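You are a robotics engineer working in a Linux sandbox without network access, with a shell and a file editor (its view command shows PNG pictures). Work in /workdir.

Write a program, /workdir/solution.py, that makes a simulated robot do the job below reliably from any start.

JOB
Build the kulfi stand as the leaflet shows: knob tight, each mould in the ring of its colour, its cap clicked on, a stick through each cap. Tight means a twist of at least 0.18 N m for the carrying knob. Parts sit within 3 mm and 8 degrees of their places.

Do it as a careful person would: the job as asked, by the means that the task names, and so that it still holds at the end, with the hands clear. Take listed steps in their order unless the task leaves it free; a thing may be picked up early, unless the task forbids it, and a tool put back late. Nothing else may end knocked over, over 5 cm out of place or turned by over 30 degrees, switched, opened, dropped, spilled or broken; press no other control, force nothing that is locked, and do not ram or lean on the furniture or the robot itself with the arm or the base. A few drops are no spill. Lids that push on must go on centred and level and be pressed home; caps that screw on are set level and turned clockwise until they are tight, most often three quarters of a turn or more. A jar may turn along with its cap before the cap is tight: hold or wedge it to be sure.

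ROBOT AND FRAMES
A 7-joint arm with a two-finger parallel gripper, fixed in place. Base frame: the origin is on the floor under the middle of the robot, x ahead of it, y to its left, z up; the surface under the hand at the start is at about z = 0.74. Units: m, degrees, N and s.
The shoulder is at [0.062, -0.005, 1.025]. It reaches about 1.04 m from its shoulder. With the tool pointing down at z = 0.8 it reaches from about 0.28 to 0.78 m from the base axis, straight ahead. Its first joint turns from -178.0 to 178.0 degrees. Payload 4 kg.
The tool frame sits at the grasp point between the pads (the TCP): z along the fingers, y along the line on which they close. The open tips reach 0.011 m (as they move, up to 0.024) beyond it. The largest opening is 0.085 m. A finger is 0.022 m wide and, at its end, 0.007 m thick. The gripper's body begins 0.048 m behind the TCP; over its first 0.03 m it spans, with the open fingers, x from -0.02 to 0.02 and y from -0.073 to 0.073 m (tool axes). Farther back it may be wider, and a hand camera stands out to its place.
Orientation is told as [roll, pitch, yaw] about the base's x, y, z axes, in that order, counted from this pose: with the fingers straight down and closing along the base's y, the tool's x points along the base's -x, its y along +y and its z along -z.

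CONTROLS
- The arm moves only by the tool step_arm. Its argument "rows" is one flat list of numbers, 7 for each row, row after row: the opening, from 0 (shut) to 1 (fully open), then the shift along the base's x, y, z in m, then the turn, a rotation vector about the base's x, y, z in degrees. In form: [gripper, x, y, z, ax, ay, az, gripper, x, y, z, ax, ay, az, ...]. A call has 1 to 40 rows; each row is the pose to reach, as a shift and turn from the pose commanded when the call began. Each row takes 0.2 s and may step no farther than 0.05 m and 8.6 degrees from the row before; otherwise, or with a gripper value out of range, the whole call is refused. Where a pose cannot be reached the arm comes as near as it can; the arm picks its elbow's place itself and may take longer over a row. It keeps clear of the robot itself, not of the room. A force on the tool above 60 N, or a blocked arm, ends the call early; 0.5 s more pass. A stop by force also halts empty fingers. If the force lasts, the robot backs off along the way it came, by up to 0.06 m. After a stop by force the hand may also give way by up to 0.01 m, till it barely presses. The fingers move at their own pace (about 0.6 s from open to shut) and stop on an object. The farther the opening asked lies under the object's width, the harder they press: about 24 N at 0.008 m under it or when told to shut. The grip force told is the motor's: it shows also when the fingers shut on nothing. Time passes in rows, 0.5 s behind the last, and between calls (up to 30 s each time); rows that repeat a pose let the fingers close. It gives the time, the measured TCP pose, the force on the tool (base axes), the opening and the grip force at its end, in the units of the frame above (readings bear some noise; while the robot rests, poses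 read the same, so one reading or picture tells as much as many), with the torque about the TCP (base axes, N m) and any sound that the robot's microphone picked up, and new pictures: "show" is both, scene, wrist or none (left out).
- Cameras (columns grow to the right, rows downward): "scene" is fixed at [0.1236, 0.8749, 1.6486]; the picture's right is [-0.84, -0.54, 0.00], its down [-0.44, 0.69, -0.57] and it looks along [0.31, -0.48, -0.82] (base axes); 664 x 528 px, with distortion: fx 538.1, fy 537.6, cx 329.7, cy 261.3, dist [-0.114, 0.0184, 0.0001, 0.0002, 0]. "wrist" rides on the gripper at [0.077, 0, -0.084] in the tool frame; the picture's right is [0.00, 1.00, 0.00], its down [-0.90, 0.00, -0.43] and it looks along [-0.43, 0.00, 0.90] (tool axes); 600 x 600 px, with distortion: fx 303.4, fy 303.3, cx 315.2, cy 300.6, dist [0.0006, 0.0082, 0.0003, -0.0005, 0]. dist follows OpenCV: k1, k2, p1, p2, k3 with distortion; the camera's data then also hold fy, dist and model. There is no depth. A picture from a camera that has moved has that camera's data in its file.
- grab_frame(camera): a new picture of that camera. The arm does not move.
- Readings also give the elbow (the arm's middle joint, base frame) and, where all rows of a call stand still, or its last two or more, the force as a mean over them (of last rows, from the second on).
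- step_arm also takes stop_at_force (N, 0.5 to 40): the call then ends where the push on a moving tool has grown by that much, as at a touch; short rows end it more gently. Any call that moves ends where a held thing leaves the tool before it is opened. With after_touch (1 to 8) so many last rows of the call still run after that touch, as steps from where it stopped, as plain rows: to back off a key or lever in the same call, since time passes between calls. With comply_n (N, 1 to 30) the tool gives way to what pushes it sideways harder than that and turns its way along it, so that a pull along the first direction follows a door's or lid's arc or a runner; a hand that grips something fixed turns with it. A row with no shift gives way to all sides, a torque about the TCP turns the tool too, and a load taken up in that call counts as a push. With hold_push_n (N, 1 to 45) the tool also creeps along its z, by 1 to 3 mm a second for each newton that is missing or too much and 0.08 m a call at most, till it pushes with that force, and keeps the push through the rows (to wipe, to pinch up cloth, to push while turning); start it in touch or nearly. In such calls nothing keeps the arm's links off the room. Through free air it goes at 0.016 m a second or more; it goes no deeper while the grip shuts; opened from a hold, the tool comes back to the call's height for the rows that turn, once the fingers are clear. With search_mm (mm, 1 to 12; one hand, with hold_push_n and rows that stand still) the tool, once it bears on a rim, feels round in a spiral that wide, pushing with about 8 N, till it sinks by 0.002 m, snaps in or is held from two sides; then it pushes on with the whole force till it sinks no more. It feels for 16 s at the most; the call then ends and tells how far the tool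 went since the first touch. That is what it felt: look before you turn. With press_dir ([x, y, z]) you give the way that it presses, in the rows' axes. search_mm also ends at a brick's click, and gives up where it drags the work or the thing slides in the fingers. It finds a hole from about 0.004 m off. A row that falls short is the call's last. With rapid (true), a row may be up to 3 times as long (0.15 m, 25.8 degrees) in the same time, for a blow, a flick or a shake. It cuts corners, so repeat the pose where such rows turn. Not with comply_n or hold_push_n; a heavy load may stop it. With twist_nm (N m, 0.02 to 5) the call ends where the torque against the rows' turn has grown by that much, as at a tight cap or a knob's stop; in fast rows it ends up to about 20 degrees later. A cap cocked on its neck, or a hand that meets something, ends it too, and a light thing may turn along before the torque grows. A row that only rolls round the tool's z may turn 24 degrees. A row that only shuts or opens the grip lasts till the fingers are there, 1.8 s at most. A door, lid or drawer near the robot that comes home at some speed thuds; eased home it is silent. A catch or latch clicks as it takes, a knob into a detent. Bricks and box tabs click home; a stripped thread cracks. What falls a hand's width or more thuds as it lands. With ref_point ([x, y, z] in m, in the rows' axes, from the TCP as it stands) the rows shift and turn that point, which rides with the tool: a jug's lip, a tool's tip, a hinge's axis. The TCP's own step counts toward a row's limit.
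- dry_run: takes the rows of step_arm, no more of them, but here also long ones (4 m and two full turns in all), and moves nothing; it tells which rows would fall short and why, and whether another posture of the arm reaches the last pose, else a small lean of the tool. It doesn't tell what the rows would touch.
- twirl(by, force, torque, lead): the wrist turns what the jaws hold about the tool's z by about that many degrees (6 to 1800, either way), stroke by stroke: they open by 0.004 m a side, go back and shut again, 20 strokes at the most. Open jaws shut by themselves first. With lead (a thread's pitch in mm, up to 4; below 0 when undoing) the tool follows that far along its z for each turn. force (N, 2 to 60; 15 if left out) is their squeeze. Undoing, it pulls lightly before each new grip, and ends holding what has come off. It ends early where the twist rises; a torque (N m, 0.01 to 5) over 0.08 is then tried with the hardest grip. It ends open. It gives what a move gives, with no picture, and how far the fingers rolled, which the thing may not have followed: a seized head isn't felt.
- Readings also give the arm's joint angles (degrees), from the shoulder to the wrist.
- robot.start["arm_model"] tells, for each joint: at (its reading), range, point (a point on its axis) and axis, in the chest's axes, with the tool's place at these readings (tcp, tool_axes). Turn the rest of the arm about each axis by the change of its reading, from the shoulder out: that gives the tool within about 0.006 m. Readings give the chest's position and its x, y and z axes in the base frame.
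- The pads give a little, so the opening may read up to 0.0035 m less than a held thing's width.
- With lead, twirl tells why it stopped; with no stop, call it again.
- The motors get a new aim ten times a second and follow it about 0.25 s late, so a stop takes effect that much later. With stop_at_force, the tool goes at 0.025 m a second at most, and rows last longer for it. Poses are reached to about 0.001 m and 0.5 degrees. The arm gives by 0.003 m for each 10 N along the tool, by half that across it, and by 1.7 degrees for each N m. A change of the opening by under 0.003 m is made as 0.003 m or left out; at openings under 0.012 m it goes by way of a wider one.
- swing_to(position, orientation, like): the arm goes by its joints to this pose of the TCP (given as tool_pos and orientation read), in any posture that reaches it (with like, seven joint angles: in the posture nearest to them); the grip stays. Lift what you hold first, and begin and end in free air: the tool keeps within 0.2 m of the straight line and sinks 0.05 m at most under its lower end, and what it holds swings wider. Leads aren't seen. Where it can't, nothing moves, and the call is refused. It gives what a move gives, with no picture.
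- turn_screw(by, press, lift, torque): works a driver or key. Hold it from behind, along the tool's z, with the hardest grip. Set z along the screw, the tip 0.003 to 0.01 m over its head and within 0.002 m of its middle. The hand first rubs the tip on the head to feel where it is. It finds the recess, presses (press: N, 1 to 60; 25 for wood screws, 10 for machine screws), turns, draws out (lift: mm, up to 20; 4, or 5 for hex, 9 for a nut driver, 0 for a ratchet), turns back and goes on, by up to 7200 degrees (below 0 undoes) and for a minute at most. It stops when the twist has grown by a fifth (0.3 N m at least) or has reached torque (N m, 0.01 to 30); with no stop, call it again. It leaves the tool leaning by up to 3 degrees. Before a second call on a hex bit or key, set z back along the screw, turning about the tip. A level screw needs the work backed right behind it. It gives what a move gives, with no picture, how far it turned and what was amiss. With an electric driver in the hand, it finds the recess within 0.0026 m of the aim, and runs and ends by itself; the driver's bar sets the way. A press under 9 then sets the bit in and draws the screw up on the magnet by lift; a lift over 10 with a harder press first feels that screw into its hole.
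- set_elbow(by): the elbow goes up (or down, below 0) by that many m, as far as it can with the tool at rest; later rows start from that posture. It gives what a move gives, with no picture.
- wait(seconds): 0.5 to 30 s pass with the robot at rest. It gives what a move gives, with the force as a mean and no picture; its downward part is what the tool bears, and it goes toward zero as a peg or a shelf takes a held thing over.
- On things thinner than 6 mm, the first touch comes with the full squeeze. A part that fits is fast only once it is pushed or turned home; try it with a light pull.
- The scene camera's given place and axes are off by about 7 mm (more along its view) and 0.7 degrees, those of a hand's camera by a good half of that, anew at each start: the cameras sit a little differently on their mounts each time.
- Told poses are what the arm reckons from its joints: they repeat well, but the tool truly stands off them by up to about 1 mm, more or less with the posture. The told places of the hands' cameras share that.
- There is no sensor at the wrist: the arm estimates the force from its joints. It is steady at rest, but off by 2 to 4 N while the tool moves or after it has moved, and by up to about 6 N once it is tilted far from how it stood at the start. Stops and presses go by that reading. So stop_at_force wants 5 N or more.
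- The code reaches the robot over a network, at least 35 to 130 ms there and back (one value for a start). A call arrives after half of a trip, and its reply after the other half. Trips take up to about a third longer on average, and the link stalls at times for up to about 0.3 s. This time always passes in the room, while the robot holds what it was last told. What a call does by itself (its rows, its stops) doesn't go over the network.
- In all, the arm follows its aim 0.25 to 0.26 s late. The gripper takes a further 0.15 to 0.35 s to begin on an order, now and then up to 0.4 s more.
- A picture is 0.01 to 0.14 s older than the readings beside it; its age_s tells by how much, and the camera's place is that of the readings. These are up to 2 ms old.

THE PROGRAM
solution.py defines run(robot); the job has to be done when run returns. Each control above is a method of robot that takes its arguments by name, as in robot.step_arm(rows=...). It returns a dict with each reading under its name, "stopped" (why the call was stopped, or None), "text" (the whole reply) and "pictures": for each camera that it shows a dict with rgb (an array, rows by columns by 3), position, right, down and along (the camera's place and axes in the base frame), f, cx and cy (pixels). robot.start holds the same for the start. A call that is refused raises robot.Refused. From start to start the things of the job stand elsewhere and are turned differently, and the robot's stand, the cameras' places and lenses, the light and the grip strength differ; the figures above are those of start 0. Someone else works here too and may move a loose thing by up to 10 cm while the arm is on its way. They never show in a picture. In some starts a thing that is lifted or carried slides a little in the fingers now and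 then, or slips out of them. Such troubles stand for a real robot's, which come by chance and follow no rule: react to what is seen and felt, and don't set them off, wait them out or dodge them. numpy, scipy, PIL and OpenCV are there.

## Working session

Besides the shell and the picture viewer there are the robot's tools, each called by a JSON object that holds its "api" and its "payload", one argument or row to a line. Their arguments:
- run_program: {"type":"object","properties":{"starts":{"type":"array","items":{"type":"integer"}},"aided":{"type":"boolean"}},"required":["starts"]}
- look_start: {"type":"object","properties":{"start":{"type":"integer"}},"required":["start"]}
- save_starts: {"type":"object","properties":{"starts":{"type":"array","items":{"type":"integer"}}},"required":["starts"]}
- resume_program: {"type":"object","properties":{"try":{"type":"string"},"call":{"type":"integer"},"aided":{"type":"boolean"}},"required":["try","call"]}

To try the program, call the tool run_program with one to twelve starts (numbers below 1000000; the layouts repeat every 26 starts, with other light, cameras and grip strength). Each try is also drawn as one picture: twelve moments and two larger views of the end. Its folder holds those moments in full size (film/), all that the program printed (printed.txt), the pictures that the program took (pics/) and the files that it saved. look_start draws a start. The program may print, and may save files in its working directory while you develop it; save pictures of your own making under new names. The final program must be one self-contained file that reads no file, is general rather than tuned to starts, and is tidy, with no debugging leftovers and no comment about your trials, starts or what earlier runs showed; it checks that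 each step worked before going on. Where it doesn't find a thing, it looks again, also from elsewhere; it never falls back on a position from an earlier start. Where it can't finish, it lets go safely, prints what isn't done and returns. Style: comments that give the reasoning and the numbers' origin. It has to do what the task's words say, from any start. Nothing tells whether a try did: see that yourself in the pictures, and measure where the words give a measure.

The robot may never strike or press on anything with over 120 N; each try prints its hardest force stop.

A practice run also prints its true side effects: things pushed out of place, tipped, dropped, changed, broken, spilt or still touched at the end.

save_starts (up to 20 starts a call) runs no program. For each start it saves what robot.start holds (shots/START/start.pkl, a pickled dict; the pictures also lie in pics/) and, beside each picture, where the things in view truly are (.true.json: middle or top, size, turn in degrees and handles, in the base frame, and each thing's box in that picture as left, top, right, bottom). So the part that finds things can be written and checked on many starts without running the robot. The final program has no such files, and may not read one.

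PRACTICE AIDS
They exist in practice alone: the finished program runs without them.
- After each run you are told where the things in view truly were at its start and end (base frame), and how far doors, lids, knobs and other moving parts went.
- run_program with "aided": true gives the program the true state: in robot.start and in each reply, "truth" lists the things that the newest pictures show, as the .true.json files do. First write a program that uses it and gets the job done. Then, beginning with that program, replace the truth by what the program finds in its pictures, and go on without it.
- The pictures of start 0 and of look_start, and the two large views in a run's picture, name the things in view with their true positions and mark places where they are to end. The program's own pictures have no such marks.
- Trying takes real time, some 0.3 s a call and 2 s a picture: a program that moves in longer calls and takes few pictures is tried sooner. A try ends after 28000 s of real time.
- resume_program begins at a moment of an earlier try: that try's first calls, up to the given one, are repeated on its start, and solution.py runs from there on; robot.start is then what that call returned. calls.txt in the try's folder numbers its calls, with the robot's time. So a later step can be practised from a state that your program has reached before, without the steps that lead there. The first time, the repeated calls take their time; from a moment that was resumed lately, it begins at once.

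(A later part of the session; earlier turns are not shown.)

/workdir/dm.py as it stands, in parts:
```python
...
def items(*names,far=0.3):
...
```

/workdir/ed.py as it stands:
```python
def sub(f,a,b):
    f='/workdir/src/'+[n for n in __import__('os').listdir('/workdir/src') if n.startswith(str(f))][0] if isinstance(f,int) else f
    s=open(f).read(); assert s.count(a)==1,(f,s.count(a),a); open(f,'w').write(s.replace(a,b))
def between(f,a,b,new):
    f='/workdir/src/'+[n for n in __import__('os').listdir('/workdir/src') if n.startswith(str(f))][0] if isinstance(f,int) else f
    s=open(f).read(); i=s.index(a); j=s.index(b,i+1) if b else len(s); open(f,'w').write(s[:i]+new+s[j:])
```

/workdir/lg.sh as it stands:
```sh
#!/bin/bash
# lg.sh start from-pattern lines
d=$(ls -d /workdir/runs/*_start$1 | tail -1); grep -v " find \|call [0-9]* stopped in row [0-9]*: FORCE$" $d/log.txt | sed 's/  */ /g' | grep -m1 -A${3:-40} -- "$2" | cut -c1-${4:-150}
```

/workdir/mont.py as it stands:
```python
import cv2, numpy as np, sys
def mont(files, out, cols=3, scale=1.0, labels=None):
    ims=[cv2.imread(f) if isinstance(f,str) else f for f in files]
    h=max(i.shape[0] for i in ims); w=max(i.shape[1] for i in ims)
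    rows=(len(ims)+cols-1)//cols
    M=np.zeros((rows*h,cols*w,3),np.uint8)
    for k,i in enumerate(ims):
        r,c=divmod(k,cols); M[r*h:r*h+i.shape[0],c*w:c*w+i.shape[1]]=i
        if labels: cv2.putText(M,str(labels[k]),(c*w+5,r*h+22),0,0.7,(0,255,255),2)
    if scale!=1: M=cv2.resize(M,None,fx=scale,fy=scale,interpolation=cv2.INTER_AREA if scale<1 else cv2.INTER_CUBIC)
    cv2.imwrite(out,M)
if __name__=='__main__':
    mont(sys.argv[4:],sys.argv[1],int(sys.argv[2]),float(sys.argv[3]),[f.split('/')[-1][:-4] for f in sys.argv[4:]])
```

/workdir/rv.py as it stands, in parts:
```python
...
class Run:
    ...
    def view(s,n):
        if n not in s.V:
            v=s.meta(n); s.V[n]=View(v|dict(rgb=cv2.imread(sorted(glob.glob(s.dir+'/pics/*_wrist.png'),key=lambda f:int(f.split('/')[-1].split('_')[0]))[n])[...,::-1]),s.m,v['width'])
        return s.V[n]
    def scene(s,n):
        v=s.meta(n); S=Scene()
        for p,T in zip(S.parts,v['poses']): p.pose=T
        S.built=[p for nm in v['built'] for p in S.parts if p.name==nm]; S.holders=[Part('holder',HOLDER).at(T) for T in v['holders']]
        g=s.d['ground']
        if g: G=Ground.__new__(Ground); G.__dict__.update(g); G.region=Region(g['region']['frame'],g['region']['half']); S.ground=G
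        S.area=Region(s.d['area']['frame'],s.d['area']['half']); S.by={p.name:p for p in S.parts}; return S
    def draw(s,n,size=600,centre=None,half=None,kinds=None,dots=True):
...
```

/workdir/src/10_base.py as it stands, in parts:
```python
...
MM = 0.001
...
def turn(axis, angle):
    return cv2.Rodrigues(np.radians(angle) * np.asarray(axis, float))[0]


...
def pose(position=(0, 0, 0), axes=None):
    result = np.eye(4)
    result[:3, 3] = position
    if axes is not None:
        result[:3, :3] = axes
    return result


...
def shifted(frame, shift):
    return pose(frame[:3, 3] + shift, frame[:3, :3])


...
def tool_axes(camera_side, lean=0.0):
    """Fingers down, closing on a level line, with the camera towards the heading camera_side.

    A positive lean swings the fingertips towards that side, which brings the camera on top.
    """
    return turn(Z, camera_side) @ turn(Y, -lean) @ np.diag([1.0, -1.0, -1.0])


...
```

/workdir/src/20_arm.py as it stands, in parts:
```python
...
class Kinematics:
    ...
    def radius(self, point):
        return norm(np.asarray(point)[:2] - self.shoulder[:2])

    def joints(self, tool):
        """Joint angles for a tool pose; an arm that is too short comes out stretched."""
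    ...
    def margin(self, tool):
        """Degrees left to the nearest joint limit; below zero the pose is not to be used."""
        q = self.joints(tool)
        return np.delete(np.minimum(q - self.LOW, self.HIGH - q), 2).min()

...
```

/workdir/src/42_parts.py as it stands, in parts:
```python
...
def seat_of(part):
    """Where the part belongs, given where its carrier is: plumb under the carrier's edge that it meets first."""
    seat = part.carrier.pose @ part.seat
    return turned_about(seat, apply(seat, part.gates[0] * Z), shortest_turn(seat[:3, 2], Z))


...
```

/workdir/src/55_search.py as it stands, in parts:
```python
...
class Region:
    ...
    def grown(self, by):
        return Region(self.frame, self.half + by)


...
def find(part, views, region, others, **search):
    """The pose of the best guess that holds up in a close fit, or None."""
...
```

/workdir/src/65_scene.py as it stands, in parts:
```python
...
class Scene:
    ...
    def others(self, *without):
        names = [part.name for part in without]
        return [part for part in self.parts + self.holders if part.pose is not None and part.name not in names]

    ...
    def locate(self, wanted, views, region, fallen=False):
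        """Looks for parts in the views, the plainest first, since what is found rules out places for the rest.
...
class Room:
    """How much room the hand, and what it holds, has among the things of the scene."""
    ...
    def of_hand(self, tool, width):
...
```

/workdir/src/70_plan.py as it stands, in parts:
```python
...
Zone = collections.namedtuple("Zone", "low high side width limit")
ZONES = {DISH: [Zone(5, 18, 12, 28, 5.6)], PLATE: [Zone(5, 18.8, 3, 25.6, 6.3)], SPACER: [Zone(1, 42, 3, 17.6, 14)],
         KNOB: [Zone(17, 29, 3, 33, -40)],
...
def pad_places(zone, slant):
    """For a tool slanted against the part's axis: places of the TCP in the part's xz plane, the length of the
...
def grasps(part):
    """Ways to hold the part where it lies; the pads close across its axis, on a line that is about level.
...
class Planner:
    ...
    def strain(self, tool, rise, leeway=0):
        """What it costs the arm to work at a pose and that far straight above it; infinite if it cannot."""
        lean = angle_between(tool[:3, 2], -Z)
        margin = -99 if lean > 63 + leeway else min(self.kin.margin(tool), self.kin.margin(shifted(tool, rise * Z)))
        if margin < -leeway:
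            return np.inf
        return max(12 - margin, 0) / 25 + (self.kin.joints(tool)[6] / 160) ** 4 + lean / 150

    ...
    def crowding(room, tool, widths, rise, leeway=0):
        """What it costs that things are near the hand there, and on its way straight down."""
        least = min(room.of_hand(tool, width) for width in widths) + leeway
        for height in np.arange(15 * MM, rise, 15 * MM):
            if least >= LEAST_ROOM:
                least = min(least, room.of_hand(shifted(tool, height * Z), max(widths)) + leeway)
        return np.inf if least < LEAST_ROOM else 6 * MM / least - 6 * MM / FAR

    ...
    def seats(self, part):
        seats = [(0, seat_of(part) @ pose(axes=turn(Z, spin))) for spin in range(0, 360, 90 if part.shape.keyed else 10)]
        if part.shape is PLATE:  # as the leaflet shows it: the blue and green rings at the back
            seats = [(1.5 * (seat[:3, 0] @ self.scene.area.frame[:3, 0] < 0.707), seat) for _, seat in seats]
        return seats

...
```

```bash
cd /workdir && cat dev.py; python sm.py 015 8; ./lg.sh 11 "surveyed" 14 170
```

```text
import glob,pickle,time,sys
for _f in sorted(glob.glob('/workdir/src/*.py')): exec(compile(open(_f).read(),_f,'exec'))
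from mont import mont
np.set_printoptions(precision=3,suppress=True,linewidth=200)
def load(run):
    d=pickle.load(open(f'/workdir/runs/{run}/data.pkl','rb')); m=Mount(); V=[]
    for s in d['shots']:
        v=View(s,m,s['width']); m.note(s['tool'],v.told); v.tag=s['tag']; v.s=s; V.append(v)
    return d,m,V
RUNS=['007_start18','007_start19']+['008_start%d'%i for i in (0,3,4,5,8,11,14,16,20,22,23,25)]
STAT=[]
NAMES={'kulfi stand':'stand','carrying knob':'knob','bamboo stick':'stick 1'}
def myname(n): return NAMES.get(n,n.replace('mould cap','cap'))
def log(*a):
    if a[0]=='find': STAT.append(a[1:])
    else: print(*a)
# 0 tw .02 .06 .01 .32 .37 .41 .29 12 2240 press 17 21 17 17 991.2 END calls 421 pics 90 cpu 110
# 3 tw .19 .49 .1 .41 .5 .36 .23 17 2280 press 30 19 24 28 1093.2 END calls 499 pics 110 cpu 128
    [knob] 540.7 TRUTH moved kulfi stand [0.306, -0.593, 0.806] [0.308, -0.589, 0.806] 0 pic 40
    [knob] 540.7 TRUTH moved drip dish [0.306, -0.593, 0.759] [0.308, -0.589, 0.759] 0 pic 40
    [knob] 540.7 TRUTH moved holder plate [0.305, -0.593, 0.807] [0.307, -0.589, 0.807] 0 pic 40
    [knob] 540.7 TRUTH moved spacer tube [0.306, -0.594, 0.838] [0.308, -0.589, 0.838] 0 pic 40
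    [st blue cap] 898.3 SETBACK something has been moved
    [st blue cap] 898.3 around stick for the blue cap
    [st green cap] 960.6 SETBACK something has been moved
    [st green cap] 960.6 around stick for the green cap
# 4 tw -.06 .41 .0 .23 .37 .24 .27 29 2424 press 28 23 14 22 1446.7 END calls 677 pics 147 cpu 198
    [drip dish] 124.3 call 35 heard: thud|stopped in row 7: the held thing left the tool
    [drip dish] 124.3 aim off 200.14 90.88
    [drip dish] 124.3 SETBACK the arm stopped short (stopped in row 7: the held thing left the tool; the commanded pose is now the measured one)
    [drip dish] 127.9 around drip dish
    [spacer tube] 272.2 call 94 heard: thud|stopped in row 6: the held thing left the tool
    [spacer tube] 272.2 aim off 188.41 49.69
    [spacer tube] 272.2 SETBACK the arm stopped short (stopped in row 6: the held thing left the tool; the commanded pose is now the measured one)
    [spacer tube] 276.6 around spacer tube
# 5 tw .01 .01 .09 .37 .52 .5 .12 13 2232 press 20 25 26 903.8 END calls 397 pics 88 cpu 118
    [drip dish] 118.5 call 33 heard: thud|stopped in row 11: the held thing left the tool
    [drip dish] 119.3 SETBACK the drip dish is not in the fingers
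    [drip dish] 123.7 around drip dish
    228.9 REST knob
    258.1 REST knob
    [blue mould] 530.7 aim off 0.93 1.11
    853.6 REST yellow cap
    [yellow cap] 875.1 SETBACK there is no place to put the yellow cap down
# 8 tw .1 .02 .02 .38 .46 .35 .46 13 2240 press 26 26 13 24 1000.1 END calls 438 pics 93 cpu 114
    230.0 REST knob
# 11 tw  0 [] press  210.9 END calls 97 pics 46 cpu 61
    [drip dish] 67.8 SETBACK there is no way to grip the drip dish
    [drip dish] 67.8 around drip dish
    [drip dish] 110.7 SETBACK there is no way to grip the drip dish
    [drip dish] 110.7 around drip dish
    [drip dish] 123.2 SETBACK there is no way to grip the drip dish
    [drip dish] 123.2 around drip dish
    [drip dish] 135.6 SETBACK there is no way to grip the drip dish
    [drip dish] 135.6 around drip dish
# 12 tw .07 .42 .37 .28 -.11 .2 .23 30 2544 press 19 21 13 19 1729.6 END calls 788 pics 198 cpu 207
    [holder plate] 153.8 aim off 1.62 0.2
    [spacer tube] 241.2 searched [-1.27 -1.12 0. ] 0.4
    [knob] 589.3 SETBACK the knob is not in the fingers
    [knob] 594.4 around knob
    [knob] 596.6 aim off 4.24 0.41
    [knob] 597.4 TRUTH moved kulfi stand [0.566, 0.263, 0.806] [0.575, 0.292, 0.806] 0 pic 30
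    [knob] 597.4 TRUTH moved drip dish [0.567, 0.264, 0.759] [0.575, 0.292, 0.759] 0 pic 30
    [knob] 597.4 TRUTH moved holder plate [0.567, 0.264, 0.807] [0.574, 0.292, 0.807] 0 pic 30
# 16 tw .0 -.01 .03 .45 .39 .46 .42 12 2216 press 12 16 27 27 33 32 33 32 33 1243.6 END calls 595 pics 114 cpu 150
    236.6 REST knob
    273.2 REST knob
    [red mould] 578.4 aim off 0.18 0.93
    655.5 REST yellow mould
    [yellow mould] 718.2 held pic 58 [0.2 0. 0.4 0.2 2. 0. ] sup 0.60/0.58 seen 0.9 err [-0.1 2.4 0.4] tilt 1.1/2
    [yellow mould] 730.6 placed pic 59 [-0.7 1.5 0.4 -3.7 -0.2 0. ] sup 0.82/0.38 seen 1.0 err [-1.1 1.8 -1.6] tilt 3.7/7 1.7
    [yellow cap] 885.0 carrier pic 77 [ 0.2 -0.1 -0. 0.1 0.2 0. ] sup 0.75/0.76 seen 0.7 err [-1.2 2. -1.6] tilt 3.6/7
    [yellow cap] 887.7 carrier pic 78 [-0. 0.1 -0. -0. 0.1 0. ] sup 0.75/0.76 seen 0.7 err [-1.2 2. -1.6] tilt 3.6/7
 67.8 surveyed F [-1. 0.8 1.5]
 67.8 == drip dish final cost inf call 25
 67.8 SETBACK there is no way to grip the drip dish F [-1. 0.8 1.5]
 67.8 around drip dish F [-1. 0.8 1.5]
 110.7 == drip dish final cost inf call 33
 110.7 SETBACK there is no way to grip the drip dish F [ 1.4 1.8 -0.9]
 110.7 around drip dish F [ 1.4 1.8 -0.9]
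 123.2 == drip dish final cost inf call 41
 123.2 SETBACK there is no way to grip the drip dish F [0.8 0.8 0.8]
 123.2 around drip dish F [0.8 0.8 0.8]
 135.6 == drip dish final cost inf call 49
 135.6 SETBACK there is no way to grip the drip dish F [ 1. -0.1 0. ]
 135.6 around drip dish F [ 1. -0.1 0. ]
 148.0 == drip dish final cost inf call 57
 148.0 SETBACK there is no way to grip the drip dish F [ 2. 1.7 -1.2]
```

```bash
cd /workdir && cat src/60_ground.py src/40_shape.py | head -230
```

```text
# ---------------------------------------------------------------- the table and what else is on it

CELL = 5 * MM


def seen_as(views, points, mask_of, parts=()):
    """For each point, how many views show it within the mask, and how many show it at all."""
    hits, counts = np.zeros(len(points)), np.zeros(len(points))
    for view in views:
        free = blanked(open_sight(view), view, parts)
        cell = cells(view.rgb, view.project(points))
        hits += free[cell] * mask_of(view)[cell]
        counts += free[cell]
    return hits, counts


def wooden(view):
    return paint_gaps(view, "wood") < 0


@cached
def bare(view):
    """Where the table shows. It is some 4 % greener than the leaflet, the steel and the floor."""
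    red, green, blue = np.moveaxis(cv2.GaussianBlur(balanced(view), (0, 0), 2.5), 2, 0)
    mask = (np.abs(green - 0.7 * red - 0.3 * blue) < 0.025 * green) & (np.abs(red - blue) < 0.07 * green)
    return cv2.morphologyEx(np.uint8(mask), cv2.MORPH_OPEN, np.ones((7, 7), np.uint8)) > 0


def patches(mask, least):
    """The cells, as (column, row), of each patch in the mask that is larger than least square metres."""
    labels, count = ndimage.label(ndimage.binary_opening(mask, np.ones((5, 5))))
    found = [np.argwhere(labels.T == label + 1).astype(np.int32) for label in range(count)]
    return [patch for patch in found if len(patch) * CELL ** 2 > least]


def board_cells(views, grid, parts=()):
    """The cells of a level grid that lie on a board: a rectangle of wood within the table's outline."""
    def mostly(mask_of, share):
        hits, counts = seen_as(views, grid.reshape(-1, 3), mask_of, parts)
        return (hits > share * counts).reshape(grid.shape[:2])

    table, boards = patches(mostly(bare, 0.3), 0.05), np.zeros(grid.shape[:2], np.uint8)
    for patch in patches(ndimage.binary_closing(mostly(wooden, 0.45), iterations=2), 0.005) if table else ():
        if cv2.pointPolygonTest(cv2.convexHull(np.vstack(table)), patch.mean(0), True) * CELL > 0.03:
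            cv2.fillConvexPoly(boards, np.round(cv2.boxPoints(cv2.minAreaRect(patch))).astype(np.int32), 1)
    return boards > 0


def work_area(views, kin):
    """The rectangle round the two boards, its x pointing away from the robot; None if no board shows."""
    grid = Region(pose([*kin.shoulder[:2], TABLE_Z]), (1.05, 1.05)).grid(CELL, BOARD_Z)
    boards = grid[board_cells(views, grid) & (norm(grid[..., :2] - kin.shoulder[:2]) > 0.28)]
    if not len(boards):
        return None
    middle, sides, angle = cv2.minAreaRect(boards[:, :2].astype(np.float32))
    away = kin.azimuth(middle) + wrap(angle + 90 * (sides[0] > sides[1]) - kin.azimuth(middle), 180)
    return Region(pose([*middle, TABLE_Z], turn(Z, away)), np.sort(sides) / 2)


class Ground:
    """Heights of all that is not a part of the job: bare table, boards, and clutter such as leaflet and cloth."""

    STEEPEST = 1.45  # the leaflet leans back at 53 degrees

    def __init__(self, views, region, parts):
        self.region = region
        grid = region.grid(CELL, TABLE_Z)
        size = grid.shape[:2]
        table, shown = (count.reshape(size) for count in seen_as(views, grid.reshape(-1, 3), bare, parts))
        boards = board_cells(views, region.grid(CELL, BOARD_Z), parts)
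        self.bare = (table > 0.15 * shown) & ~boards
        self.heights = np.where(boards, BOARD_Z, TABLE_Z)

        # Clutter rises from its near edge, up to the lowest line of sight that passes over it on to the table.
        clutter = ndimage.binary_opening((shown > 0) & ~self.bare & ~boards & ~self.under(parts), np.ones((5, 5)))
        clutter = ndimage.binary_closing(clutter, np.ones((7, 7))) & (np.cumsum(self.bare, axis=0) > 10)
        row = np.indices(size)[0]
        rise = (self.STEEPEST * CELL * (row - 0.5 - np.maximum.accumulate(row * ~clutter)))[clutter]
        for height in np.arange(0.30, 0.015, -0.01):
            passed, _ = seen_as(views, grid[clutter] + height * Z, bare)
            rise = np.where((passed > 0) | (height == 0.30), np.minimum(rise, height), rise)
        self.heights[clutter] += rise
        grid[..., 2] = self.heights
        self.grid, self.boards, self.clutter = grid, grid[boards], grid[clutter]

    def cell(self, point):
        index = np.round((apply(inverse(self.region.frame), point)[..., :2] + self.region.half) / CELL).astype(int)
        return tuple(np.moveaxis(np.clip(index, 0, np.array(self.bare.shape) - 1), -1, 0))

    def under(self, parts):
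        covered = np.zeros_like(self.bare)
        for part in parts:
            covered[self.cell(apply(part.pose, part.shape.surface))] = True
        return covered
# ---------------------------------------------------------------- shapes

def loop(size, height, square, at=(0, 0)):
    """Points round a circle or a square, with the outward direction at each."""
    if square:
        out = np.repeat([X, Y, -X, -Y], 7, axis=0)
        points = size * (out + np.cross(Z, out) * np.tile(np.linspace(-0.75, 0.75, 7), 4)[:, None])
    else:
        count = int(np.clip(size / (0.5 * MM), 20, 100))
        out = np.array([towards(angle) for angle in np.linspace(0, 360, count, endpoint=False)])
        points = size * out
    return points + [*at, height], out


class Solid:
    """A convex piece round the z axis, round or square. Its profile is (half width, height) in mm, upwards."""

    def __init__(self, *profile, square=False):
        self.profile = np.array(profile) * MM
        self.square = square
        steps = unit(np.diff(self.profile, axis=0))
        self.slopes = np.vstack([[0, -1], np.c_[steps[:, 1], -steps[:, 0]], [0, 1]])  # the faces' normals
        sides = [towards(angle) for angle in np.arange(0, 360, 90 if square else 15 if profile[0][0] < 30 else 9)]
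        planes = [[*(slope[0] * side + slope[1] * Z), slope @ corner]
                  for slope, corner in zip(self.slopes[1:-1], self.profile) for side in sides]
        self.planes = np.array(planes + [[0, 0, -1, -self.profile[0, 1]], [0, 0, 1, self.profile[-1, 1]]])

    def creases(self):
        """Rows of point, tangent and the normals of the two faces that meet there."""
        rows = []
        for (size, height), below, above in zip(self.profile, self.slopes, self.slopes[1:]):
            points, out = loop(size, height, self.square)
            rows += zip(points, np.cross(Z, out), below[0] * out + below[1] * Z, above[0] * out + above[1] * Z)
        if self.square:
            size, (low, high) = self.profile[:, 0].max(), self.profile[[0, -1], 1]
            for a, b in ((X, Y), (Y, -X), (-X, -Y), (-Y, X)):
                rows += [(size * (a + b) + z * Z, Z, a, b) for z in np.arange(low + 2 * MM, high - MM, 2 * MM)]
        return rows

    def flanks(self, eye):
        """Where the sight from eye grazes the round sides: arrays of point, tangent and normal."""
        found = []
        for low, high, slope in zip(self.profile, self.profile[1:], self.slopes[1:]):
            count = min(int(norm(high - low) / (2 * MM)), 25)
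            cosine = (slope @ low - slope[1] * eye[2]) / (slope[0] * np.hypot(eye[0], eye[1]) + 1e-12)
            if self.square or count == 0 or abs(cosine) >= 1:
                continue
            line = low + (high - low) * (np.arange(count)[:, None] + 0.5) / count
            for side in (-1, 1):
                plane = np.array([towards(heading(eye) + side * np.degrees(np.arccos(cosine))), Z])
                rows = np.empty((count, 3, 3))
                rows[:, 0], rows[:, 1], rows[:, 2] = line @ plane, unit(high - low) @ plane, slope @ plane
                found.append(rows)
        return found

    def crossing(self, eye, points, grow=0.0):
        """Where each ray from eye (0) through a point (1) enters the piece; infinity where it misses."""
        speed = (points - eye) @ self.planes[:, :3].T
        times = (self.planes[:, 3] + grow - self.planes[:, :3] @ eye) / np.where(speed == 0, 1e-12, speed)
        enter = np.where(speed < 0, times, 0).max(1)
        return np.where(enter < np.where(speed >= 0, times, np.inf).min(1), enter, np.inf)

    def distance(self, points):
        """From the surface, below zero inside. Off a corner it is too small, which is the safe side."""
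        wide = np.abs(points[..., :2]).max(-1) if self.square else np.hypot(points[..., 0], points[..., 1])
        corners = np.vstack([self.profile[:1], self.profile])
        return (np.stack([wide, points[..., 2]], -1) @ self.slopes.T - (self.slopes * corners).sum(1)).max(-1)

    def surface(self):
        spacing = 4 * MM
        outline = np.vstack([[0, self.profile[0, 1]], self.profile, [0, self.profile[-1, 1]]])
        points = []
        for a, b in zip(outline, outline[1:]):
            for size, height in np.linspace(a, b, int(norm(b - a) / spacing) + 1, endpoint=False):
                angles = np.linspace(0, 2 * np.pi, 8 * int(0.8 * size / spacing + 1), endpoint=False)
                out = np.c_[np.cos(angles), np.sin(angles)]
                if self.square:
                    out /= np.abs(out).max(1, keepdims=True)
                points.append(np.c_[size * out, np.full(len(out), height)])
        return np.vstack(points)


def mark(size, height, facing=1, square=False, at=(0, 0)):
    """A hole's lip or a printed line on a face that looks up (1) or down (-1), in mm, as rows like creases."""
    points, out = loop(size * MM, height * MM, square, np.array(at) * MM)
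    return [(point, cross(Z, way), facing * Z, facing * Z) for point, way in zip(points, out)]


class Shape:
    """A part's form. Its origin is the middle of its underside, and z is up in the finished stand."""

    def __init__(self, solids, marks=()):
        self.solids = solids
        self.creases = np.array([row for solid in solids for row in solid.creases()] + sum(marks, []))
        bend = (self.creases[:, 2] * self.creases[:, 3]).sum(1)
        self.plain = (bend < 0.5) | (bend > 1 - 1e-9)  # sharp corners and marks show without being outline
        centred = np.abs((self.creases[:, 0] * self.creases[:, 1]).sum(1)) < 1e-9
        self.round = ndimage.binary_opening(centred, np.ones(5))  # those that look the same at any spin
        self.keyed = not self.round.all()
        self.height = max(solid.profile[-1, 1] for solid in solids)
        self.radius = max(solid.profile[:, 0].max() for solid in solids)
        self.middle = self.height / 2 * Z
        self.bound = np.hypot(self.radius, self.height / 2)
        self.surface = np.vstack([solid.surface for solid in solids])

    def distance(self, points):
        return np.min([solid.distance(points) for solid in self.solids], axis=0)

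    def crossing(self, eye, points, grow=0.0):
        return np.min([solid.crossing(eye, points, grow) for solid in self.solids], axis=0)

    def edges(self, eye, round_only=False):
        """The edges seen from eye: points, and directions across them (outwards at an outline)."""
        point, tangent, first, second = self.creases.transpose(1, 0, 2)
        front = ((eye - point) * first).sum(1) > 0, ((eye - point) * second).sum(1) > 0
        shown = (front[0] != front[1]) | (front[0] & self.plain)
        if round_only:
            shown &= self.round
        rows = np.concatenate([np.stack([point, tangent, first + second], 1)[shown]]
                              + [flank for solid in self.solids for flank in solid.flanks(eye)])
        rows = rows[self.crossing(eye, rows[:, 0], -0.4 * MM) > 1]
        points = rows[:, 0]
        across = unit(np.cross(rows[:, 1], points - eye))
        across *= np.where((across * rows[:, 2]).sum(1) < 0, -1, 1)[:, None]
        return points, across
```

```bash
cd /workdir && export OMP_NUM_THREADS=1 OPENBLAS_NUM_THREADS=1 && cat > t30.py <<'E'
from rv import *
R=Run('015_start11'); n=R.d['views'][10]['n']; S=R.scene(n); K=R.K
print(n, K.shoulder,K.upper,K.fore,K.hand)
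for v in R.d['views']:
    if v['poses'][1] is not None: S.by['drip dish'].pose=v['poses'][1]; break
else:
    for t in sum([v['truth'] for v in R.d['views'][:10]],[]):
        if t['name']=='drip dish': print(t); break
for p in S.parts:
    if p.pose is not None: print(p.name,p.middle,round(K.radius(p.middle),3))
d=S.by['drip dish']
if d.pose is None:
    d.pose=find(d,[R.view(i) for i in range(1,11)],S.area.grown(.2),S.others(d)); print(d.pose)
P=Planner(S,K)
room=Room(S,[d],d); roomg=Room(S,[d])
for (zone,slant,place,spin),starts in grasps(d).items():
    tool=pose(axes=turn(Z,spin))@pose(pad_places(zone,slant)[0][place],tool_axes(0,slant))
    for c,st in starts:
        s=P.strain(st@tool,45*MM)
        if K.margin(st@tool)>-25 and K.joints(st@tool)[3]>1: print(slant,spin,place,round(c,2),s,K.joints(st@tool).round(),round(K.margin(st@tool)),round(K.margin(shifted(st@tool,.045*Z))),round(room.of_hand(st@tool,.034)/MM,1),[round(P.strain(g@tool,.13),1) for _,g in P.seats(d)])
E
python t30.py
```

```text
11 [0.06  0.    1.025] 0.4207199187107737 0.3144345241858788 0.3095000646203487
{'name': 'drip dish', 'centre': [0.757, 0.557, 0.759], 'size': [0.146, 0.146, 0.018], 'yaw': -90.0, 'tilt': 0, 'foot_top_z': [0.75, 0.768]}
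stand [0.667 0.367 0.806] 0.709
holder plate [0.55  0.682 0.767] 0.839
spacer tube [0.547 0.042 0.772] 0.488
knob [ 0.58  -0.032  0.766] 0.521
blue mould [0.765 0.12  0.786] 0.715
green mould [ 0.792 -0.027  0.786] 0.733
yellow mould [0.738 0.196 0.786] 0.706
red mould [0.761 0.05  0.786] 0.703
blue cap [0.676 0.055 0.76 ] 0.619
green cap [0.68  0.124 0.76 ] 0.632
yellow cap [ 0.688 -0.045  0.76 ] 0.629
red cap [0.634 0.22  0.76 ] 0.615
stick for the blue cap [0.584 0.2   0.812] 0.561
stick for the green cap [0.58  0.13  0.812] 0.536
stick for the yellow cap [0.579 0.095 0.812] 0.527
stick for the red cap [0.582 0.165 0.812] 0.548
[[ 1.     0.017 -0.     0.757]
 [-0.017  1.     0.     0.557]
 [ 0.    -0.     1.     0.751]
 [ 0.     0.     0.     1.   ]]
45.0 0 684 2.03 inf [ 50.  87.   0.  13.  41.  56. -67.] -4 -4 -1.0 [np.float64(0.7), np.float64(0.6), inf, inf]
45.0 0 695 3.65 inf [ 50.  86.   0.  13.  41.  57. -67.] -4 -4 20.0 [np.float64(0.7), np.float64(0.6), inf, inf]
52.5 0 680 2.2 0.5136288003718942 [ 52.  83.   0.  27.  57.  49. -84.] 10 11 -1.0 [np.float64(1.1), np.float64(0.7), inf, inf]
60.0 0 640 2.36 0.553424678582108 [  53.   83.    0.   33.   73.   48. -100.] 16 19 -1.0 [np.float64(1.7), np.float64(0.8), inf, inf]
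-60.0 180 128 2.36 0.4620735384120071 [53. 83.  0. 33. 73. 48. 80.] 16 19 -1.0 [np.float64(0.6), np.float64(0.4), inf, inf]
-52.5 180 136 2.2 0.5634760733644189 [52. 83.  0. 27. 57. 49. 96.] 10 11 -1.0 [np.float64(0.4), np.float64(0.4), inf, inf]
-45.0 180 180 2.03 inf [ 50.  87.   0.  13.  41.  56. 113.] -4 -4 -1.0 [np.float64(0.3), np.float64(0.3), inf, inf]
-45.0 180 191 3.65 inf [ 50.  86.   0.  13.  41.  57. 113.] -4 -4 20.0 [np.float64(0.3), np.float64(0.3), inf, inf]
```

```bash
cd /workdir && export OMP_NUM_THREADS=1 OPENBLAS_NUM_THREADS=1 && cp -r src bak/src_015 && python - <<'E'
from ed import *
sub(70,"Zone(5, 18, 12, 28, 5.6)","Zone(5, 18, 12, 28, 6.9)")
E
python t30.py | tail -9; grep -h "== drip" runs/015_start*/log.txt | head -12; ./lg.sh 4 "no way to grip" 6 170;  ./lg.sh 5 "yellow cap REST" 22 170
```

```text
 [ 0.     0.     0.     1.   ]]
45.0 0 646 2.16 inf [ 50.  87.   0.  13.  41.  56. -67.] -4 -4 20.0 [np.float64(0.7), np.float64(0.6), inf, inf]
45.0 0 655 3.65 inf [ 50.  86.   0.  13.  41.  57. -67.] -4 -4 20.0 [np.float64(0.7), np.float64(0.6), inf, inf]
52.5 0 620 2.42 0.5100437793348426 [ 52.  83.   0.  27.  57.  49. -84.] 10 11 20.0 [np.float64(1.0), np.float64(0.7), inf, inf]
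60.0 0 600 2.5 0.5531216114044609 [  53.   83.    0.   33.   73.   48. -100.] 16 19 20.0 [np.float64(1.7), np.float64(0.8), inf, inf]
-60.0 180 120 2.5 0.4622275392108428 [53. 83.  0. 33. 73. 48. 80.] 16 19 -1.0 [np.float64(0.6), np.float64(0.4), inf, inf]
-52.5 180 124 2.42 0.5606181589023318 [52. 83.  0. 27. 57. 49. 96.] 10 11 20.0 [np.float64(0.4), np.float64(0.4), inf, inf]
-45.0 180 170 2.16 inf [ 50.  87.   0.  13.  41.  56. 113.] -4 -4 20.0 [np.float64(0.3), np.float64(0.3), inf, inf]
-45.0 180 179 3.65 inf [ 50.  86.   0.  13.  41.  57. 113.] -4 -4 20.0 [np.float64(0.3), np.float64(0.3), inf, inf]
  71.2 == drip dish final cost 5.0 slant -38 w 28/42 tcp [-8.  0. 35.] call 25
  67.8 == drip dish final cost inf  call 25
 110.7 == drip dish final cost inf  call 33
 123.2 == drip dish final cost inf  call 41
 135.6 == drip dish final cost inf  call 49
 148.0 == drip dish final cost inf  call 57
 160.8 == drip dish final cost inf  call 65
 173.2 == drip dish final cost inf  call 73
 185.9 == drip dish final cost inf  call 81
 198.1 == drip dish final cost inf  call 89
 210.9 == drip dish final cost inf  call 97
  66.8 == drip dish final cost 4.9 slant -38 w 28/42 tcp [-0. -8. 35.] call 26
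1034.5 SETBACK there is no way to grip the stick for the blue cap F [ 1.7 -2.1 2.2]
1034.5 around stick for the blue cap F [ 1.7 -2.1 2.2]
1055.9 == stick for the blue cap final cost inf call 498
1055.9 SETBACK there is no way to grip the stick for the blue cap F [ 0.7 -0.7 1.1]
1055.9 around stick for the blue cap F [ 0.7 -0.7 1.1]
1078.0 == stick for the blue cap final cost inf call 507
1078.0 SETBACK there is no way to grip the stick for the blue cap F [-0.2 -0.2 0.9]
 853.6 == yellow cap REST cost 2.8 slant 30 w 48/62 tcp [-8. 0. 23.] call 362
 866.3 close pic 74 [0.2 0.1 0.1 0.3 0.6 0. ] sup 0.82/0.82 seen 1.0 err [-0.7 0.7 -0. ] tilt 22.4/23 0.99
 868.5 close pic 75 [-0.1 -0. 0.1 0.4 -0.1 0. ] sup 0.87/0.87 seen 2.0 err [-0.7 0.7 0. ] tilt 22.7/23 0.97
 871.2 at grasp [-1.19 0.92 -0.61] F [-0.3 1. 0.2]
 872.7 closed 47.6 35.2 F [-0.2 1. 0.7]
 875.1 SETBACK there is no place to put the yellow cap down F [ 0.6 -0.2 -0.2]
 877.1 held pic 76 [-1. 1.6 0.2 0. 0.6 0. ] sup 0.86/0.72 seen 0.9 err [-1.1 -0. -0.6] tilt 22.2/22
 877.1 SETBACK there is no place to put the yellow cap down F [0.3 0. 0. ]
 879.2 held pic 77 [-0. 0. 0. 0.1 0.1 0. ] sup 0.86/0.86 seen 0.9 err [-1.1 -0. -0.5] tilt 22.0/22
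 879.2 SETBACK there is no place to put the yellow cap down F [ 0.2 -0.2 0. ]
 881.3 held pic 78 [-0. 0. 0. 0.1 0.1 0. ] sup 0.86/0.86 seen 0.9 err [-1.1 -0. -0.5] tilt 22.1/22
 881.3 SETBACK there is no place to put the yellow cap down F [ 0.2 -0.1 -0.1]
 883.4 held pic 79 [-0. 0. 0. 0.1 0. 0. ] sup 0.86/0.86 seen 0.9 err [-1.1 -0. -0.5] tilt 22.1/22
 883.4 SETBACK there is no place to put the yellow cap down F [ 0.4 0. -0.1]
 885.5 held pic 80 [-0. 0. 0. 0.1 0.2 0. ] sup 0.87/0.87 seen 0.9 err [-1.1 -0. -0.5] tilt 22.0/22
 885.5 SETBACK there is no place to put the yellow cap down F [ 0.1 0.1 -0.3]
 887.6 held pic 81 [-0. 0. 0. 0.1 0.1 0. ] sup 0.86/0.87 seen 0.9 err [-1.1 -0. -0.5] tilt 22.0/22
 887.6 SETBACK there is no place to put the yellow cap down F [ 0.4 0. -0.1]
 889.8 held pic 82 [-0. 0. 0. 0.1 0.1 0. ] sup 0.86/0.86 seen 0.9 err [-1.1 -0. -0.5] tilt 22.0/22
 889.8 SETBACK there is no place to put the yellow cap down F [ 0.3 -0.1 -0.2]
 891.9 held pic 83 [-0. 0. 0. 0.1 0.1 0. ] sup 0.86/0.86 seen 0.9 err [-1.2 -0. -0.5] tilt 22.0/22
 891.9 SETBACK there is no place to put the yellow cap down F [ 0.4 0. -0.1]
 894.0 held pic 84 [-0. 0. 0. 0.1 0.1 0. ] sup 0.86/0.86 seen 0.9 err [-1.1 -0. -0.5] tilt 22.0/22
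```

```bash
cd /workdir && export OMP_NUM_THREADS=1 OPENBLAS_NUM_THREADS=1 && cat > t31.py <<'E'
from rv import *
R=Run('015_start4'); K=R.K
for v in R.d['views']:
    T=v['poses'][13]
    if T is not None and T[2,2]<.5: break
else:
    v=[v for v in R.d['views'] if v['call']<=498][-1]
n=v['n']; S=R.scene(n); d=S.by['stick for the blue cap']
if d.pose is None:
    V=[R.view(i) for i in range(n-3,n+1)]; S.locate([d],V,S.area.grown(.2),fallen=True)
print(n,d.pose, S.built)
pickle.dump((n,d.pose),open('/tmp/stick4.pkl','wb'))
for p in S.parts+S.holders:
    if p.pose is not None and p not in S.built: print(p.name,p.middle,round(K.radius(p.middle),3))
print('seat',seat_of(d)[:3,3],K.radius(seat_of(d)[:3,3]))
P=Planner(S,K)
room=Room(S,[d],d); roomg=Room(S,[d])
for (zone,slant,place,spin),starts in grasps(d).items():
    tool=pose(axes=turn(Z,spin))@pose(pad_places(zone,slant)[0][place],tool_axes(0,slant))
    g=[(P.strain(g@tool,.09),g) for _,g in P.seats(d)]
    ng=sum(np.isfinite(c) for c,_ in g)
    if not ng: continue
    nc=sum(np.isfinite(c) and np.isfinite(P.crowding(roomg,gg@tool,(.0054,.0134),.09)) for c,gg in g)
    print(zone.limit,slant,place,ng,nc,[(round(c,1),round(P.strain(st@tool,45*MM),1),round(room.of_hand(st@tool,.0114)/MM,1)) for c,st in starts][:8])
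mont([R.draw(n,500),R.draw(n-2,500)],'v/a.png',2)
E
python t31.py | cut -c1-260 | sed 's/np.float64//g'
```

```text
101 [[ 0.697 -0.464  0.547  0.567]
 [-0.466  0.286  0.837 -0.003]
 [-0.545 -0.838 -0.017  0.755]
 [ 0.     0.     0.     1.   ]] [<dev.Part object at 0x7f69d9ed0440>, <dev.Part object at 0x7f69d9ebc7d0>, <dev.Part object at 0x7f69d9ebc690>, <dev.Part object at 0x7f69da1135c0>, <dev.Part object at 0x7f69da113230>, <dev.Part object at 0x7f69dabcad50>, <dev.
stick for the blue cap [0.601 0.049 0.754] 0.543
stick for the green cap [ 0.53  -0.012  0.812] 0.47
stick for the yellow cap [0.53  0.023 0.812] 0.471
stick for the red cap [0.53  0.057 0.812] 0.474
holder [0.53  0.058 0.763] 0.474
holder [0.53  0.023 0.763] 0.471
holder [ 0.53  -0.012  0.763] 0.47
holder [ 0.53  -0.048  0.763] 0.473
seat [0.684 0.259 0.756] 0.6755902187154688
96 30.0 355 18 6 [((2.7), inf, -1.0)]
96 37.5 414 16 6 [((2.8), inf, (-26.4))]
96 45.0 469 16 6 [((3.0), inf, (-24.3))]
96 52.5 520 14 6 [((3.0), inf, (-17.4))]
96 60.0 567 14 6 [((3.1), (0.2), (-21.9))]
96 -60.0 945 14 6 [((3.1), (0.9), (-8.8))]
96 -52.5 1040 14 6 [((3.0), inf, (-17.4))]
96 -45.0 1139 16 6 [((3.0), inf, (-24.3))]
96 -37.5 1242 16 6 [((2.8), inf, (-26.4))]
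96 -30.0 1349 16 6 [((2.7), inf, (-37.9))]
109 30.0 225 18 11 [((2.9), inf, -1.0)]
109 37.5 258 16 8 [((3.3), inf, (-32.7))]
109 -37.5 774 16 8 [((3.3), inf, (-32.7))]
109 -30.0 855 16 11 [((2.9), inf, (-38.0))]
96 30.0 497 18 6 [((1.7), (0.4), -1.0)]
96 37.5 552 16 6 [((1.9), (0.3), -1.0)]
96 45.0 603 16 6 [((2.1), (0.3), (-8.1))]
96 52.5 650 14 6 [((2.2), (0.2), (-16.1))]
96 60.0 694 14 6 [((2.2), (0.2), (-19.8))]
96 -60.0 820 14 6 [((2.2), (0.5), (-19.8))]
96 -52.5 910 14 6 [((2.2), (0.8), (-16.1))]
96 -45.0 1005 16 6 [((2.1), (1.2), (-8.1))]
96 -37.5 1104 16 6 [((1.9), (1.8), (-2.2))]
96 -30.0 1207 16 6 [((1.7), inf, (-5.1))]
109 30.0 315 18 12 [((2.1), (0.4), -1.0)]
109 37.5 344 16 8 [((2.4), (0.3), -1.0)]
109 45.0 369 16 7 [((2.8), (0.3), (-7.6))]
109 52.5 390 14 7 [((3.0), (0.2), (-7.4))]
109 60.0 407 14 7 [((3.1), (0.2), (-15.7))]
109 -60.0 481 14 7 [((3.1), (0.6), (-15.7))]
109 -52.5 546 14 7 [((3.0), (0.8), (-7.4))]
109 -45.0 615 16 7 [((2.8), (1.3), (-7.6))]
109 -37.5 688 16 8 [((2.4), inf, (-8.0))]
109 -30.0 765 16 12 [((2.1), inf, (-7.8))]
```

View /workdir/v/a.png

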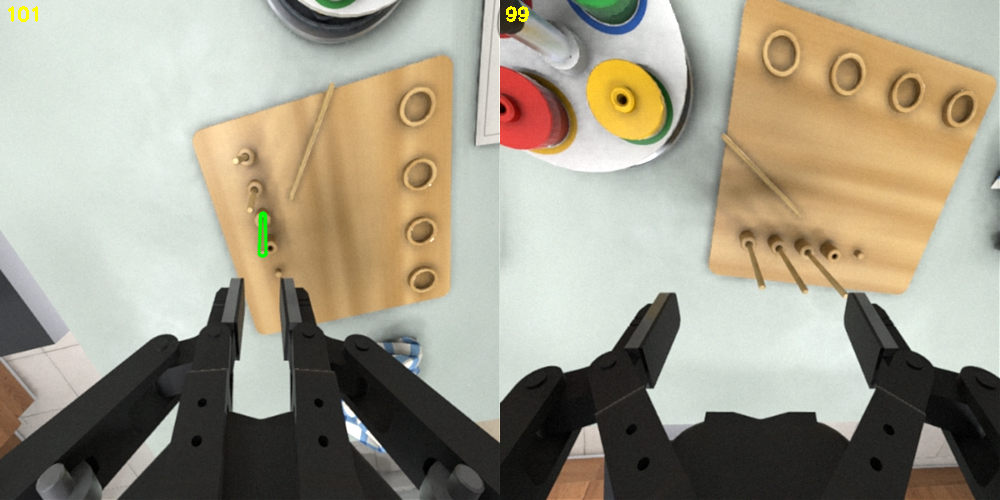

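```bash
cd /workdir && export OMP_NUM_THREADS=1 OPENBLAS_NUM_THREADS=1 && grep -n "== stick\|SETBACK\|thud" runs/015_start4/log.txt | tail -26 | cut -c1-130; python - <<'E'
from rv import *
R=Run('015_start4')
for v in R.d['views'][92:]:
    for t in v['truth']:
        if 'stick' in t['name'] and t['tilt']>30 and v['n']%4==0: print(v['n'],t['centre'],t['yaw'],t['tilt'])
E
sed -i 's/^n=v\[.n.\]; S=R.scene(n)/n=int(sys.argv[1]); S=R.scene(n)/' t31.py; python t31.py 147 | cut -c1-200 | sed 's/np.float64//g' | head -30
```

```text
69: 272.2    call 94 heard: thud|stopped in row 6: the held thing left the tool
71: 272.2    SETBACK the arm stopped short (stopped in row 6: the held thing left the tool; the commanded pose is now the measured
269: 994.5 == stick for the blue cap final cost 0.7 slant 4 w 5/19 tcp [ -1.   0. 121.] call 467
274:1015.1    call 477 heard: thud|stopped in row 4: the held thing left the tool
276:1015.1    SETBACK the arm stopped short (stopped in row 4: the held thing left the tool; the commanded pose is now the measure
279:1034.5 == stick for the blue cap final cost inf  call 489
280:1034.5    SETBACK there is no way to grip the stick for the blue cap F [ 1.7 -2.1  2.2]
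283:1055.9 == stick for the blue cap final cost inf  call 498
284:1055.9    SETBACK there is no way to grip the stick for the blue cap F [ 0.7 -0.7  1.1]
287:1078.0 == stick for the blue cap final cost inf  call 507
288:1078.0    SETBACK there is no way to grip the stick for the blue cap F [-0.2 -0.2  0.9]
291:1099.3 == stick for the green cap final cost 0.6 slant 4 w 5/19 tcp [ -1.   0. 121.] call 516
305:1144.2 == stick for the red cap final cost 0.5 slant 0 w 5/19 tcp [  0.   0. 120.] call 534
320:1184.2 == stick for the yellow cap final cost 0.4 slant 0 w 5/19 tcp [  0.   0. 120.] call 551
335:1219.6 == stick for the blue cap final cost 3.8 slant 60 w 5/19 tcp [-22.   0. 117.] call 568
339:1234.6    SETBACK the stick for the blue cap is not in the fingers F [ 1.  -1.6  7.7]
342:1255.7 == stick for the blue cap final cost 4.3 slant 60 w 5/19 tcp [-22.   0. 126.] call 588
346:1275.7    SETBACK the stick for the blue cap is not in the fingers F [-0.6 -1.5  5.8]
349:1296.7 == stick for the blue cap final cost 3.7 slant 60 w 5/19 tcp [-23.   0. 117.] call 608
353:1320.4    SETBACK the stick for the blue cap is not in the fingers F [0.9 0.3 6.4]
356:1341.5 == stick for the blue cap final cost 4.2 slant 60 w 5/19 tcp [-24.   0. 117.] call 629
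360:1362.2    SETBACK the stick for the blue cap is not in the fingers F [-0.6 -1.2  4.1]
363:1382.4 == stick for the blue cap final cost 4.2 slant 60 w 5/19 tcp [-24.   0. 117.] call 648
367:1402.2    SETBACK the stick for the blue cap is not in the fingers F [0.2 0.2 5.1]
370:1422.6 == stick for the blue cap final cost 3.7 slant 60 w 5/19 tcp [-23.   0. 122.] call 667
374:1442.3    SETBACK the stick for the blue cap is not in the fingers F [ 0.8 -1.   5.3]
96 [0.601, 0.049, 0.753] -33.0 90
100 [0.601, 0.049, 0.753] -33.0 90
104 [0.601, 0.049, 0.753] -33.0 90
108 [0.601, 0.049, 0.753] -33.0 90
112 [0.601, 0.049, 0.753] -33.0 90
116 [0.601, 0.049, 0.753] -33.0 90
120 [0.606, 0.046, 0.753] -33.0 90
124 [0.609, 0.046, 0.753] 148.0 90
128 [0.609, 0.046, 0.753] 148.0 90
132 [0.614, 0.043, 0.753] 148.0 90
136 [0.611, 0.045, 0.753] 149.0 90
140 [0.611, 0.045, 0.753] 149.0 90
144 [0.613, 0.044, 0.753] 148.0 90
147 [[ 0.716 -0.463  0.522  0.581]
 [-0.458  0.252  0.853 -0.009]
 [-0.526 -0.85  -0.031  0.756]
 [ 0.     0.     0.     1.   ]] [<dev.Part object at 0x7f76d03d0440>, <dev.Part object at 0x7f76d03bc7d0>, <dev.Part object at 0x7f76d03bc690>, <dev.Part object at 0x7f76d0633490>, <dev.Part object at
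stick for the blue cap [0.613 0.044 0.754] 0.555
holder [0.53  0.058 0.763] 0.474
holder [0.53  0.023 0.763] 0.471
holder [ 0.53  -0.012  0.763] 0.47
holder [ 0.53  -0.048  0.763] 0.473
seat [0.684 0.259 0.756] 0.6758848456395332
96 30.0 355 18 6 [((2.7), inf, -1.0), ((3.2), (0.4), -1.0), ((3.2), (0.4), -1.0)]
96 37.5 414 16 6 [((2.8), inf, (-37.4)), ((3.3), (0.3), -1.0), ((3.3), (0.4), -1.0)]
96 45.0 469 16 6 [((3.0), inf, (-39.2)), ((3.5), (0.3), (-0.1)), ((3.5), (0.3), (18.0))]
96 52.5 520 14 6 [((3.0), inf, (-22.6)), ((3.6), (0.3), (4.3)), ((3.6), (0.3), (20.0))]
96 60.0 567 14 5 [((3.1), (0.3), (-18.4)), ((3.6), (0.4), (8.8)), ((3.6), (0.3), (20.0))]
96 -60.0 945 14 5 [((3.1), (0.9), (-10.8)), ((3.6), (0.4), (20.0)), ((3.6), inf, (8.8))]
96 -52.5 1040 14 6 [((3.0), inf, (-22.6)), ((3.6), (0.5), (20.0)), ((3.6), inf, (4.3))]
96 -45.0 1139 16 6 [((3.0), inf, (-39.2)), ((3.5), (0.6), (18.0)), ((3.5), inf, (-0.1))]
96 -37.5 1242 16 6 [((2.8), inf, (-37.4)), ((3.3), (0.8), (13.4)), ((3.3), inf, (-3.8))]
96 -30.0 1349 16 6 [((2.7), inf, (-37.9)), ((3.2), (0.9), (8.6)), ((3.2), inf, (-6.1))]
109 30.0 225 18 11 [((2.9), inf, -1.0), ((3.4), (0.4), -1.0), ((3.4), (0.4), -1.0)]
109 37.5 258 16 8 [((3.3), inf, -1.0), ((3.8), (0.3), -1.0), ((3.8), (0.4), -1.0)]
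109 -37.5 774 16 8 [((3.3), inf, (-37.8)), ((3.8), (0.8), (10.9)), ((3.8), inf, (-7.0))]
109 -30.0 855 16 11 [((2.9), inf, (-38.0)), ((3.4), (0.9), (7.0)), ((3.4), inf, (-8.0))]
96 30.0 568 18 6 [((1.5), (0.4), -1.0)]
96 30.0 434 18 7 [((2.0), (0.4), -1.0)]
96 37.5 621 16 6 [((1.7), (0.3), -1.0)]
96 37.5 488 16 6 [((2.2), (0.3), -1.0)]
96 45.0 670 16 6 [((1.8), (0.3), (5.7))]
96 45.0 536 16 6 [((2.4), (0.3), (7.4))]
```

```bash
cd /workdir && sed -n 335,362p runs/015_start4/log.txt | sed 's/  */ /g' | cut -c1-170; sed -n 570,580p runs/015_start4/calls.txt | cut -c1-260; export OMP_NUM_THREADS=1; python - <<'E'
from rv import *
R=Run('015_start4')
ns=[v['n'] for v in R.d['views'] if 568<=v['call']<=600]; print([(v['n'],v['call']) for v in R.d['views'] if 568<=v['call']<=600])
mont([R.draw(ns[1],600),R.draw(ns[1],600,centre=(0,0,115),half=35)],'v/a.png',2)
E
```

```text
1219.6 == stick for the blue cap final cost 3.8 slant 60 w 5/19 tcp [-22. 0. 117.] call 568
1229.3 close pic 116 [ 0. 0.3 -0.1 -0.5 0.4 0. ] sup 0.70/0.68 seen 1.0 err [0.2 0.6 1. ] tilt 91.6/90 0.98
1231.3 close pic 117 [-0.3 -0.4 0.5 -0.6 -0.5 0. ] sup 0.76/0.76 seen 2.0 err [-0.1 0.2 1.5] tilt 91.9/90 0.99
1233.1 at grasp [-0.46 0.33 -0.51] F [ 1.4 -0.8 2.9]
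1234.6 SETBACK the stick for the blue cap is not in the fingers F [ 1. -1.6 7.7]
1239.0 around stick for the blue cap F [ 0.6 -0.9 3.1]
1255.7 find stick for the blue cap [0.53 0.77 1. 4. ] [606. 46. 754.] 91
1255.7 == stick for the blue cap final cost 4.3 slant 60 w 5/19 tcp [-22. 0. 126.] call 588
1270.5 close pic 122 [ 0. 0.3 -0.1 -0.8 0.6 0. ] sup 0.82/0.82 seen 1.0 err [0.3 0.2 0.9] tilt 91.9/90 0.98
1272.6 close pic 123 [-0.1 -0.2 0.3 -0.5 -0.7 0. ] sup 0.84/0.84 seen 2.0 err [0.2 0. 1.2] tilt 91.9/90 0.99
1274.3 at grasp [-0.28 0.05 -0.65] F [ 1.2 -0.8 1.9]
1275.7 SETBACK the stick for the blue cap is not in the fingers F [-0.6 -1.5 5.8]
1279.8 around stick for the blue cap F [ 1.8 -1.1 1.3]
1296.7 find stick for the blue cap [0.49 0.74 1. 4. ] [609. 46. 754.] 91
1296.7 == stick for the blue cap final cost 3.7 slant 60 w 5/19 tcp [-23. 0. 117.] call 608
1315.3 close pic 128 [ 0.1 0.4 -0.1 -1. 0.7 0. ] sup 0.85/0.80 seen 1.0 err [0.4 0.5 1. ] tilt 91.8/90 0.98
1317.3 close pic 129 [ 0.1 0.1 -0.1 -0.1 -0.2 0. ] sup 0.85/0.85 seen 2.0 err [0.5 0.6 0.9] tilt 91.8/90 0.99
1319.1 at grasp [-0.32 0.44 -0.78] F [-0.4 1. 1.5]
1320.4 SETBACK the stick for the blue cap is not in the fingers F [0.9 0.3 6.4]
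1324.8 around stick for the blue cap F [ 1. -1.1 0.9]
1341.5 find stick for the blue cap [0.45 0.76 1. 4. ] [615. 43. 755.] 90
1341.5 == stick for the blue cap final cost 4.2 slant 60 w 5/19 tcp [-24. 0. 117.] call 629
1357.0 close pic 134 [-0.3 -0.5 -0.3 -1.5 0.9 0. ] sup 0.84/0.81 seen 1.0 err [ 0.4 -0.1 1.2] tilt 92.0/90 0.98
1359.1 close pic 135 [ 0. 0.1 0. -0.2 -0.5 0. ] sup 0.83/0.83 seen 2.0 err [ 0.4 -0.1 1.2] tilt 92.0/90 0.99
1360.8 at grasp [ 0.02 0.14 -0.75] F [ 0.1 -0.6 1.5]
1362.2 SETBACK the stick for the blue cap is not in the fingers F [-0.6 -1.2 4.1]
1365.8 around stick for the blue cap F [ 1.7 -1. 1. ]
1382.4 find stick for the blue cap [0.5 0.77 1. 4. ] [611. 45. 754.] 90
570 1229.3 s step_arm
571 1230.6 s step_arm
572 1231.3 s step_arm
573 1233.1 s step_arm
574 1234.6 s step_arm
575 1235.6 s step_arm
576 1236.3 s step_arm
577 1237.7 s step_arm
578 1239.0 s step_arm
579 1241.0 s step_arm
580 1245.8 s step_arm
[(115, 568), (116, 570), (117, 572), (118, 581), (119, 584), (120, 586), (121, 588), (122, 590), (123, 592)]
```

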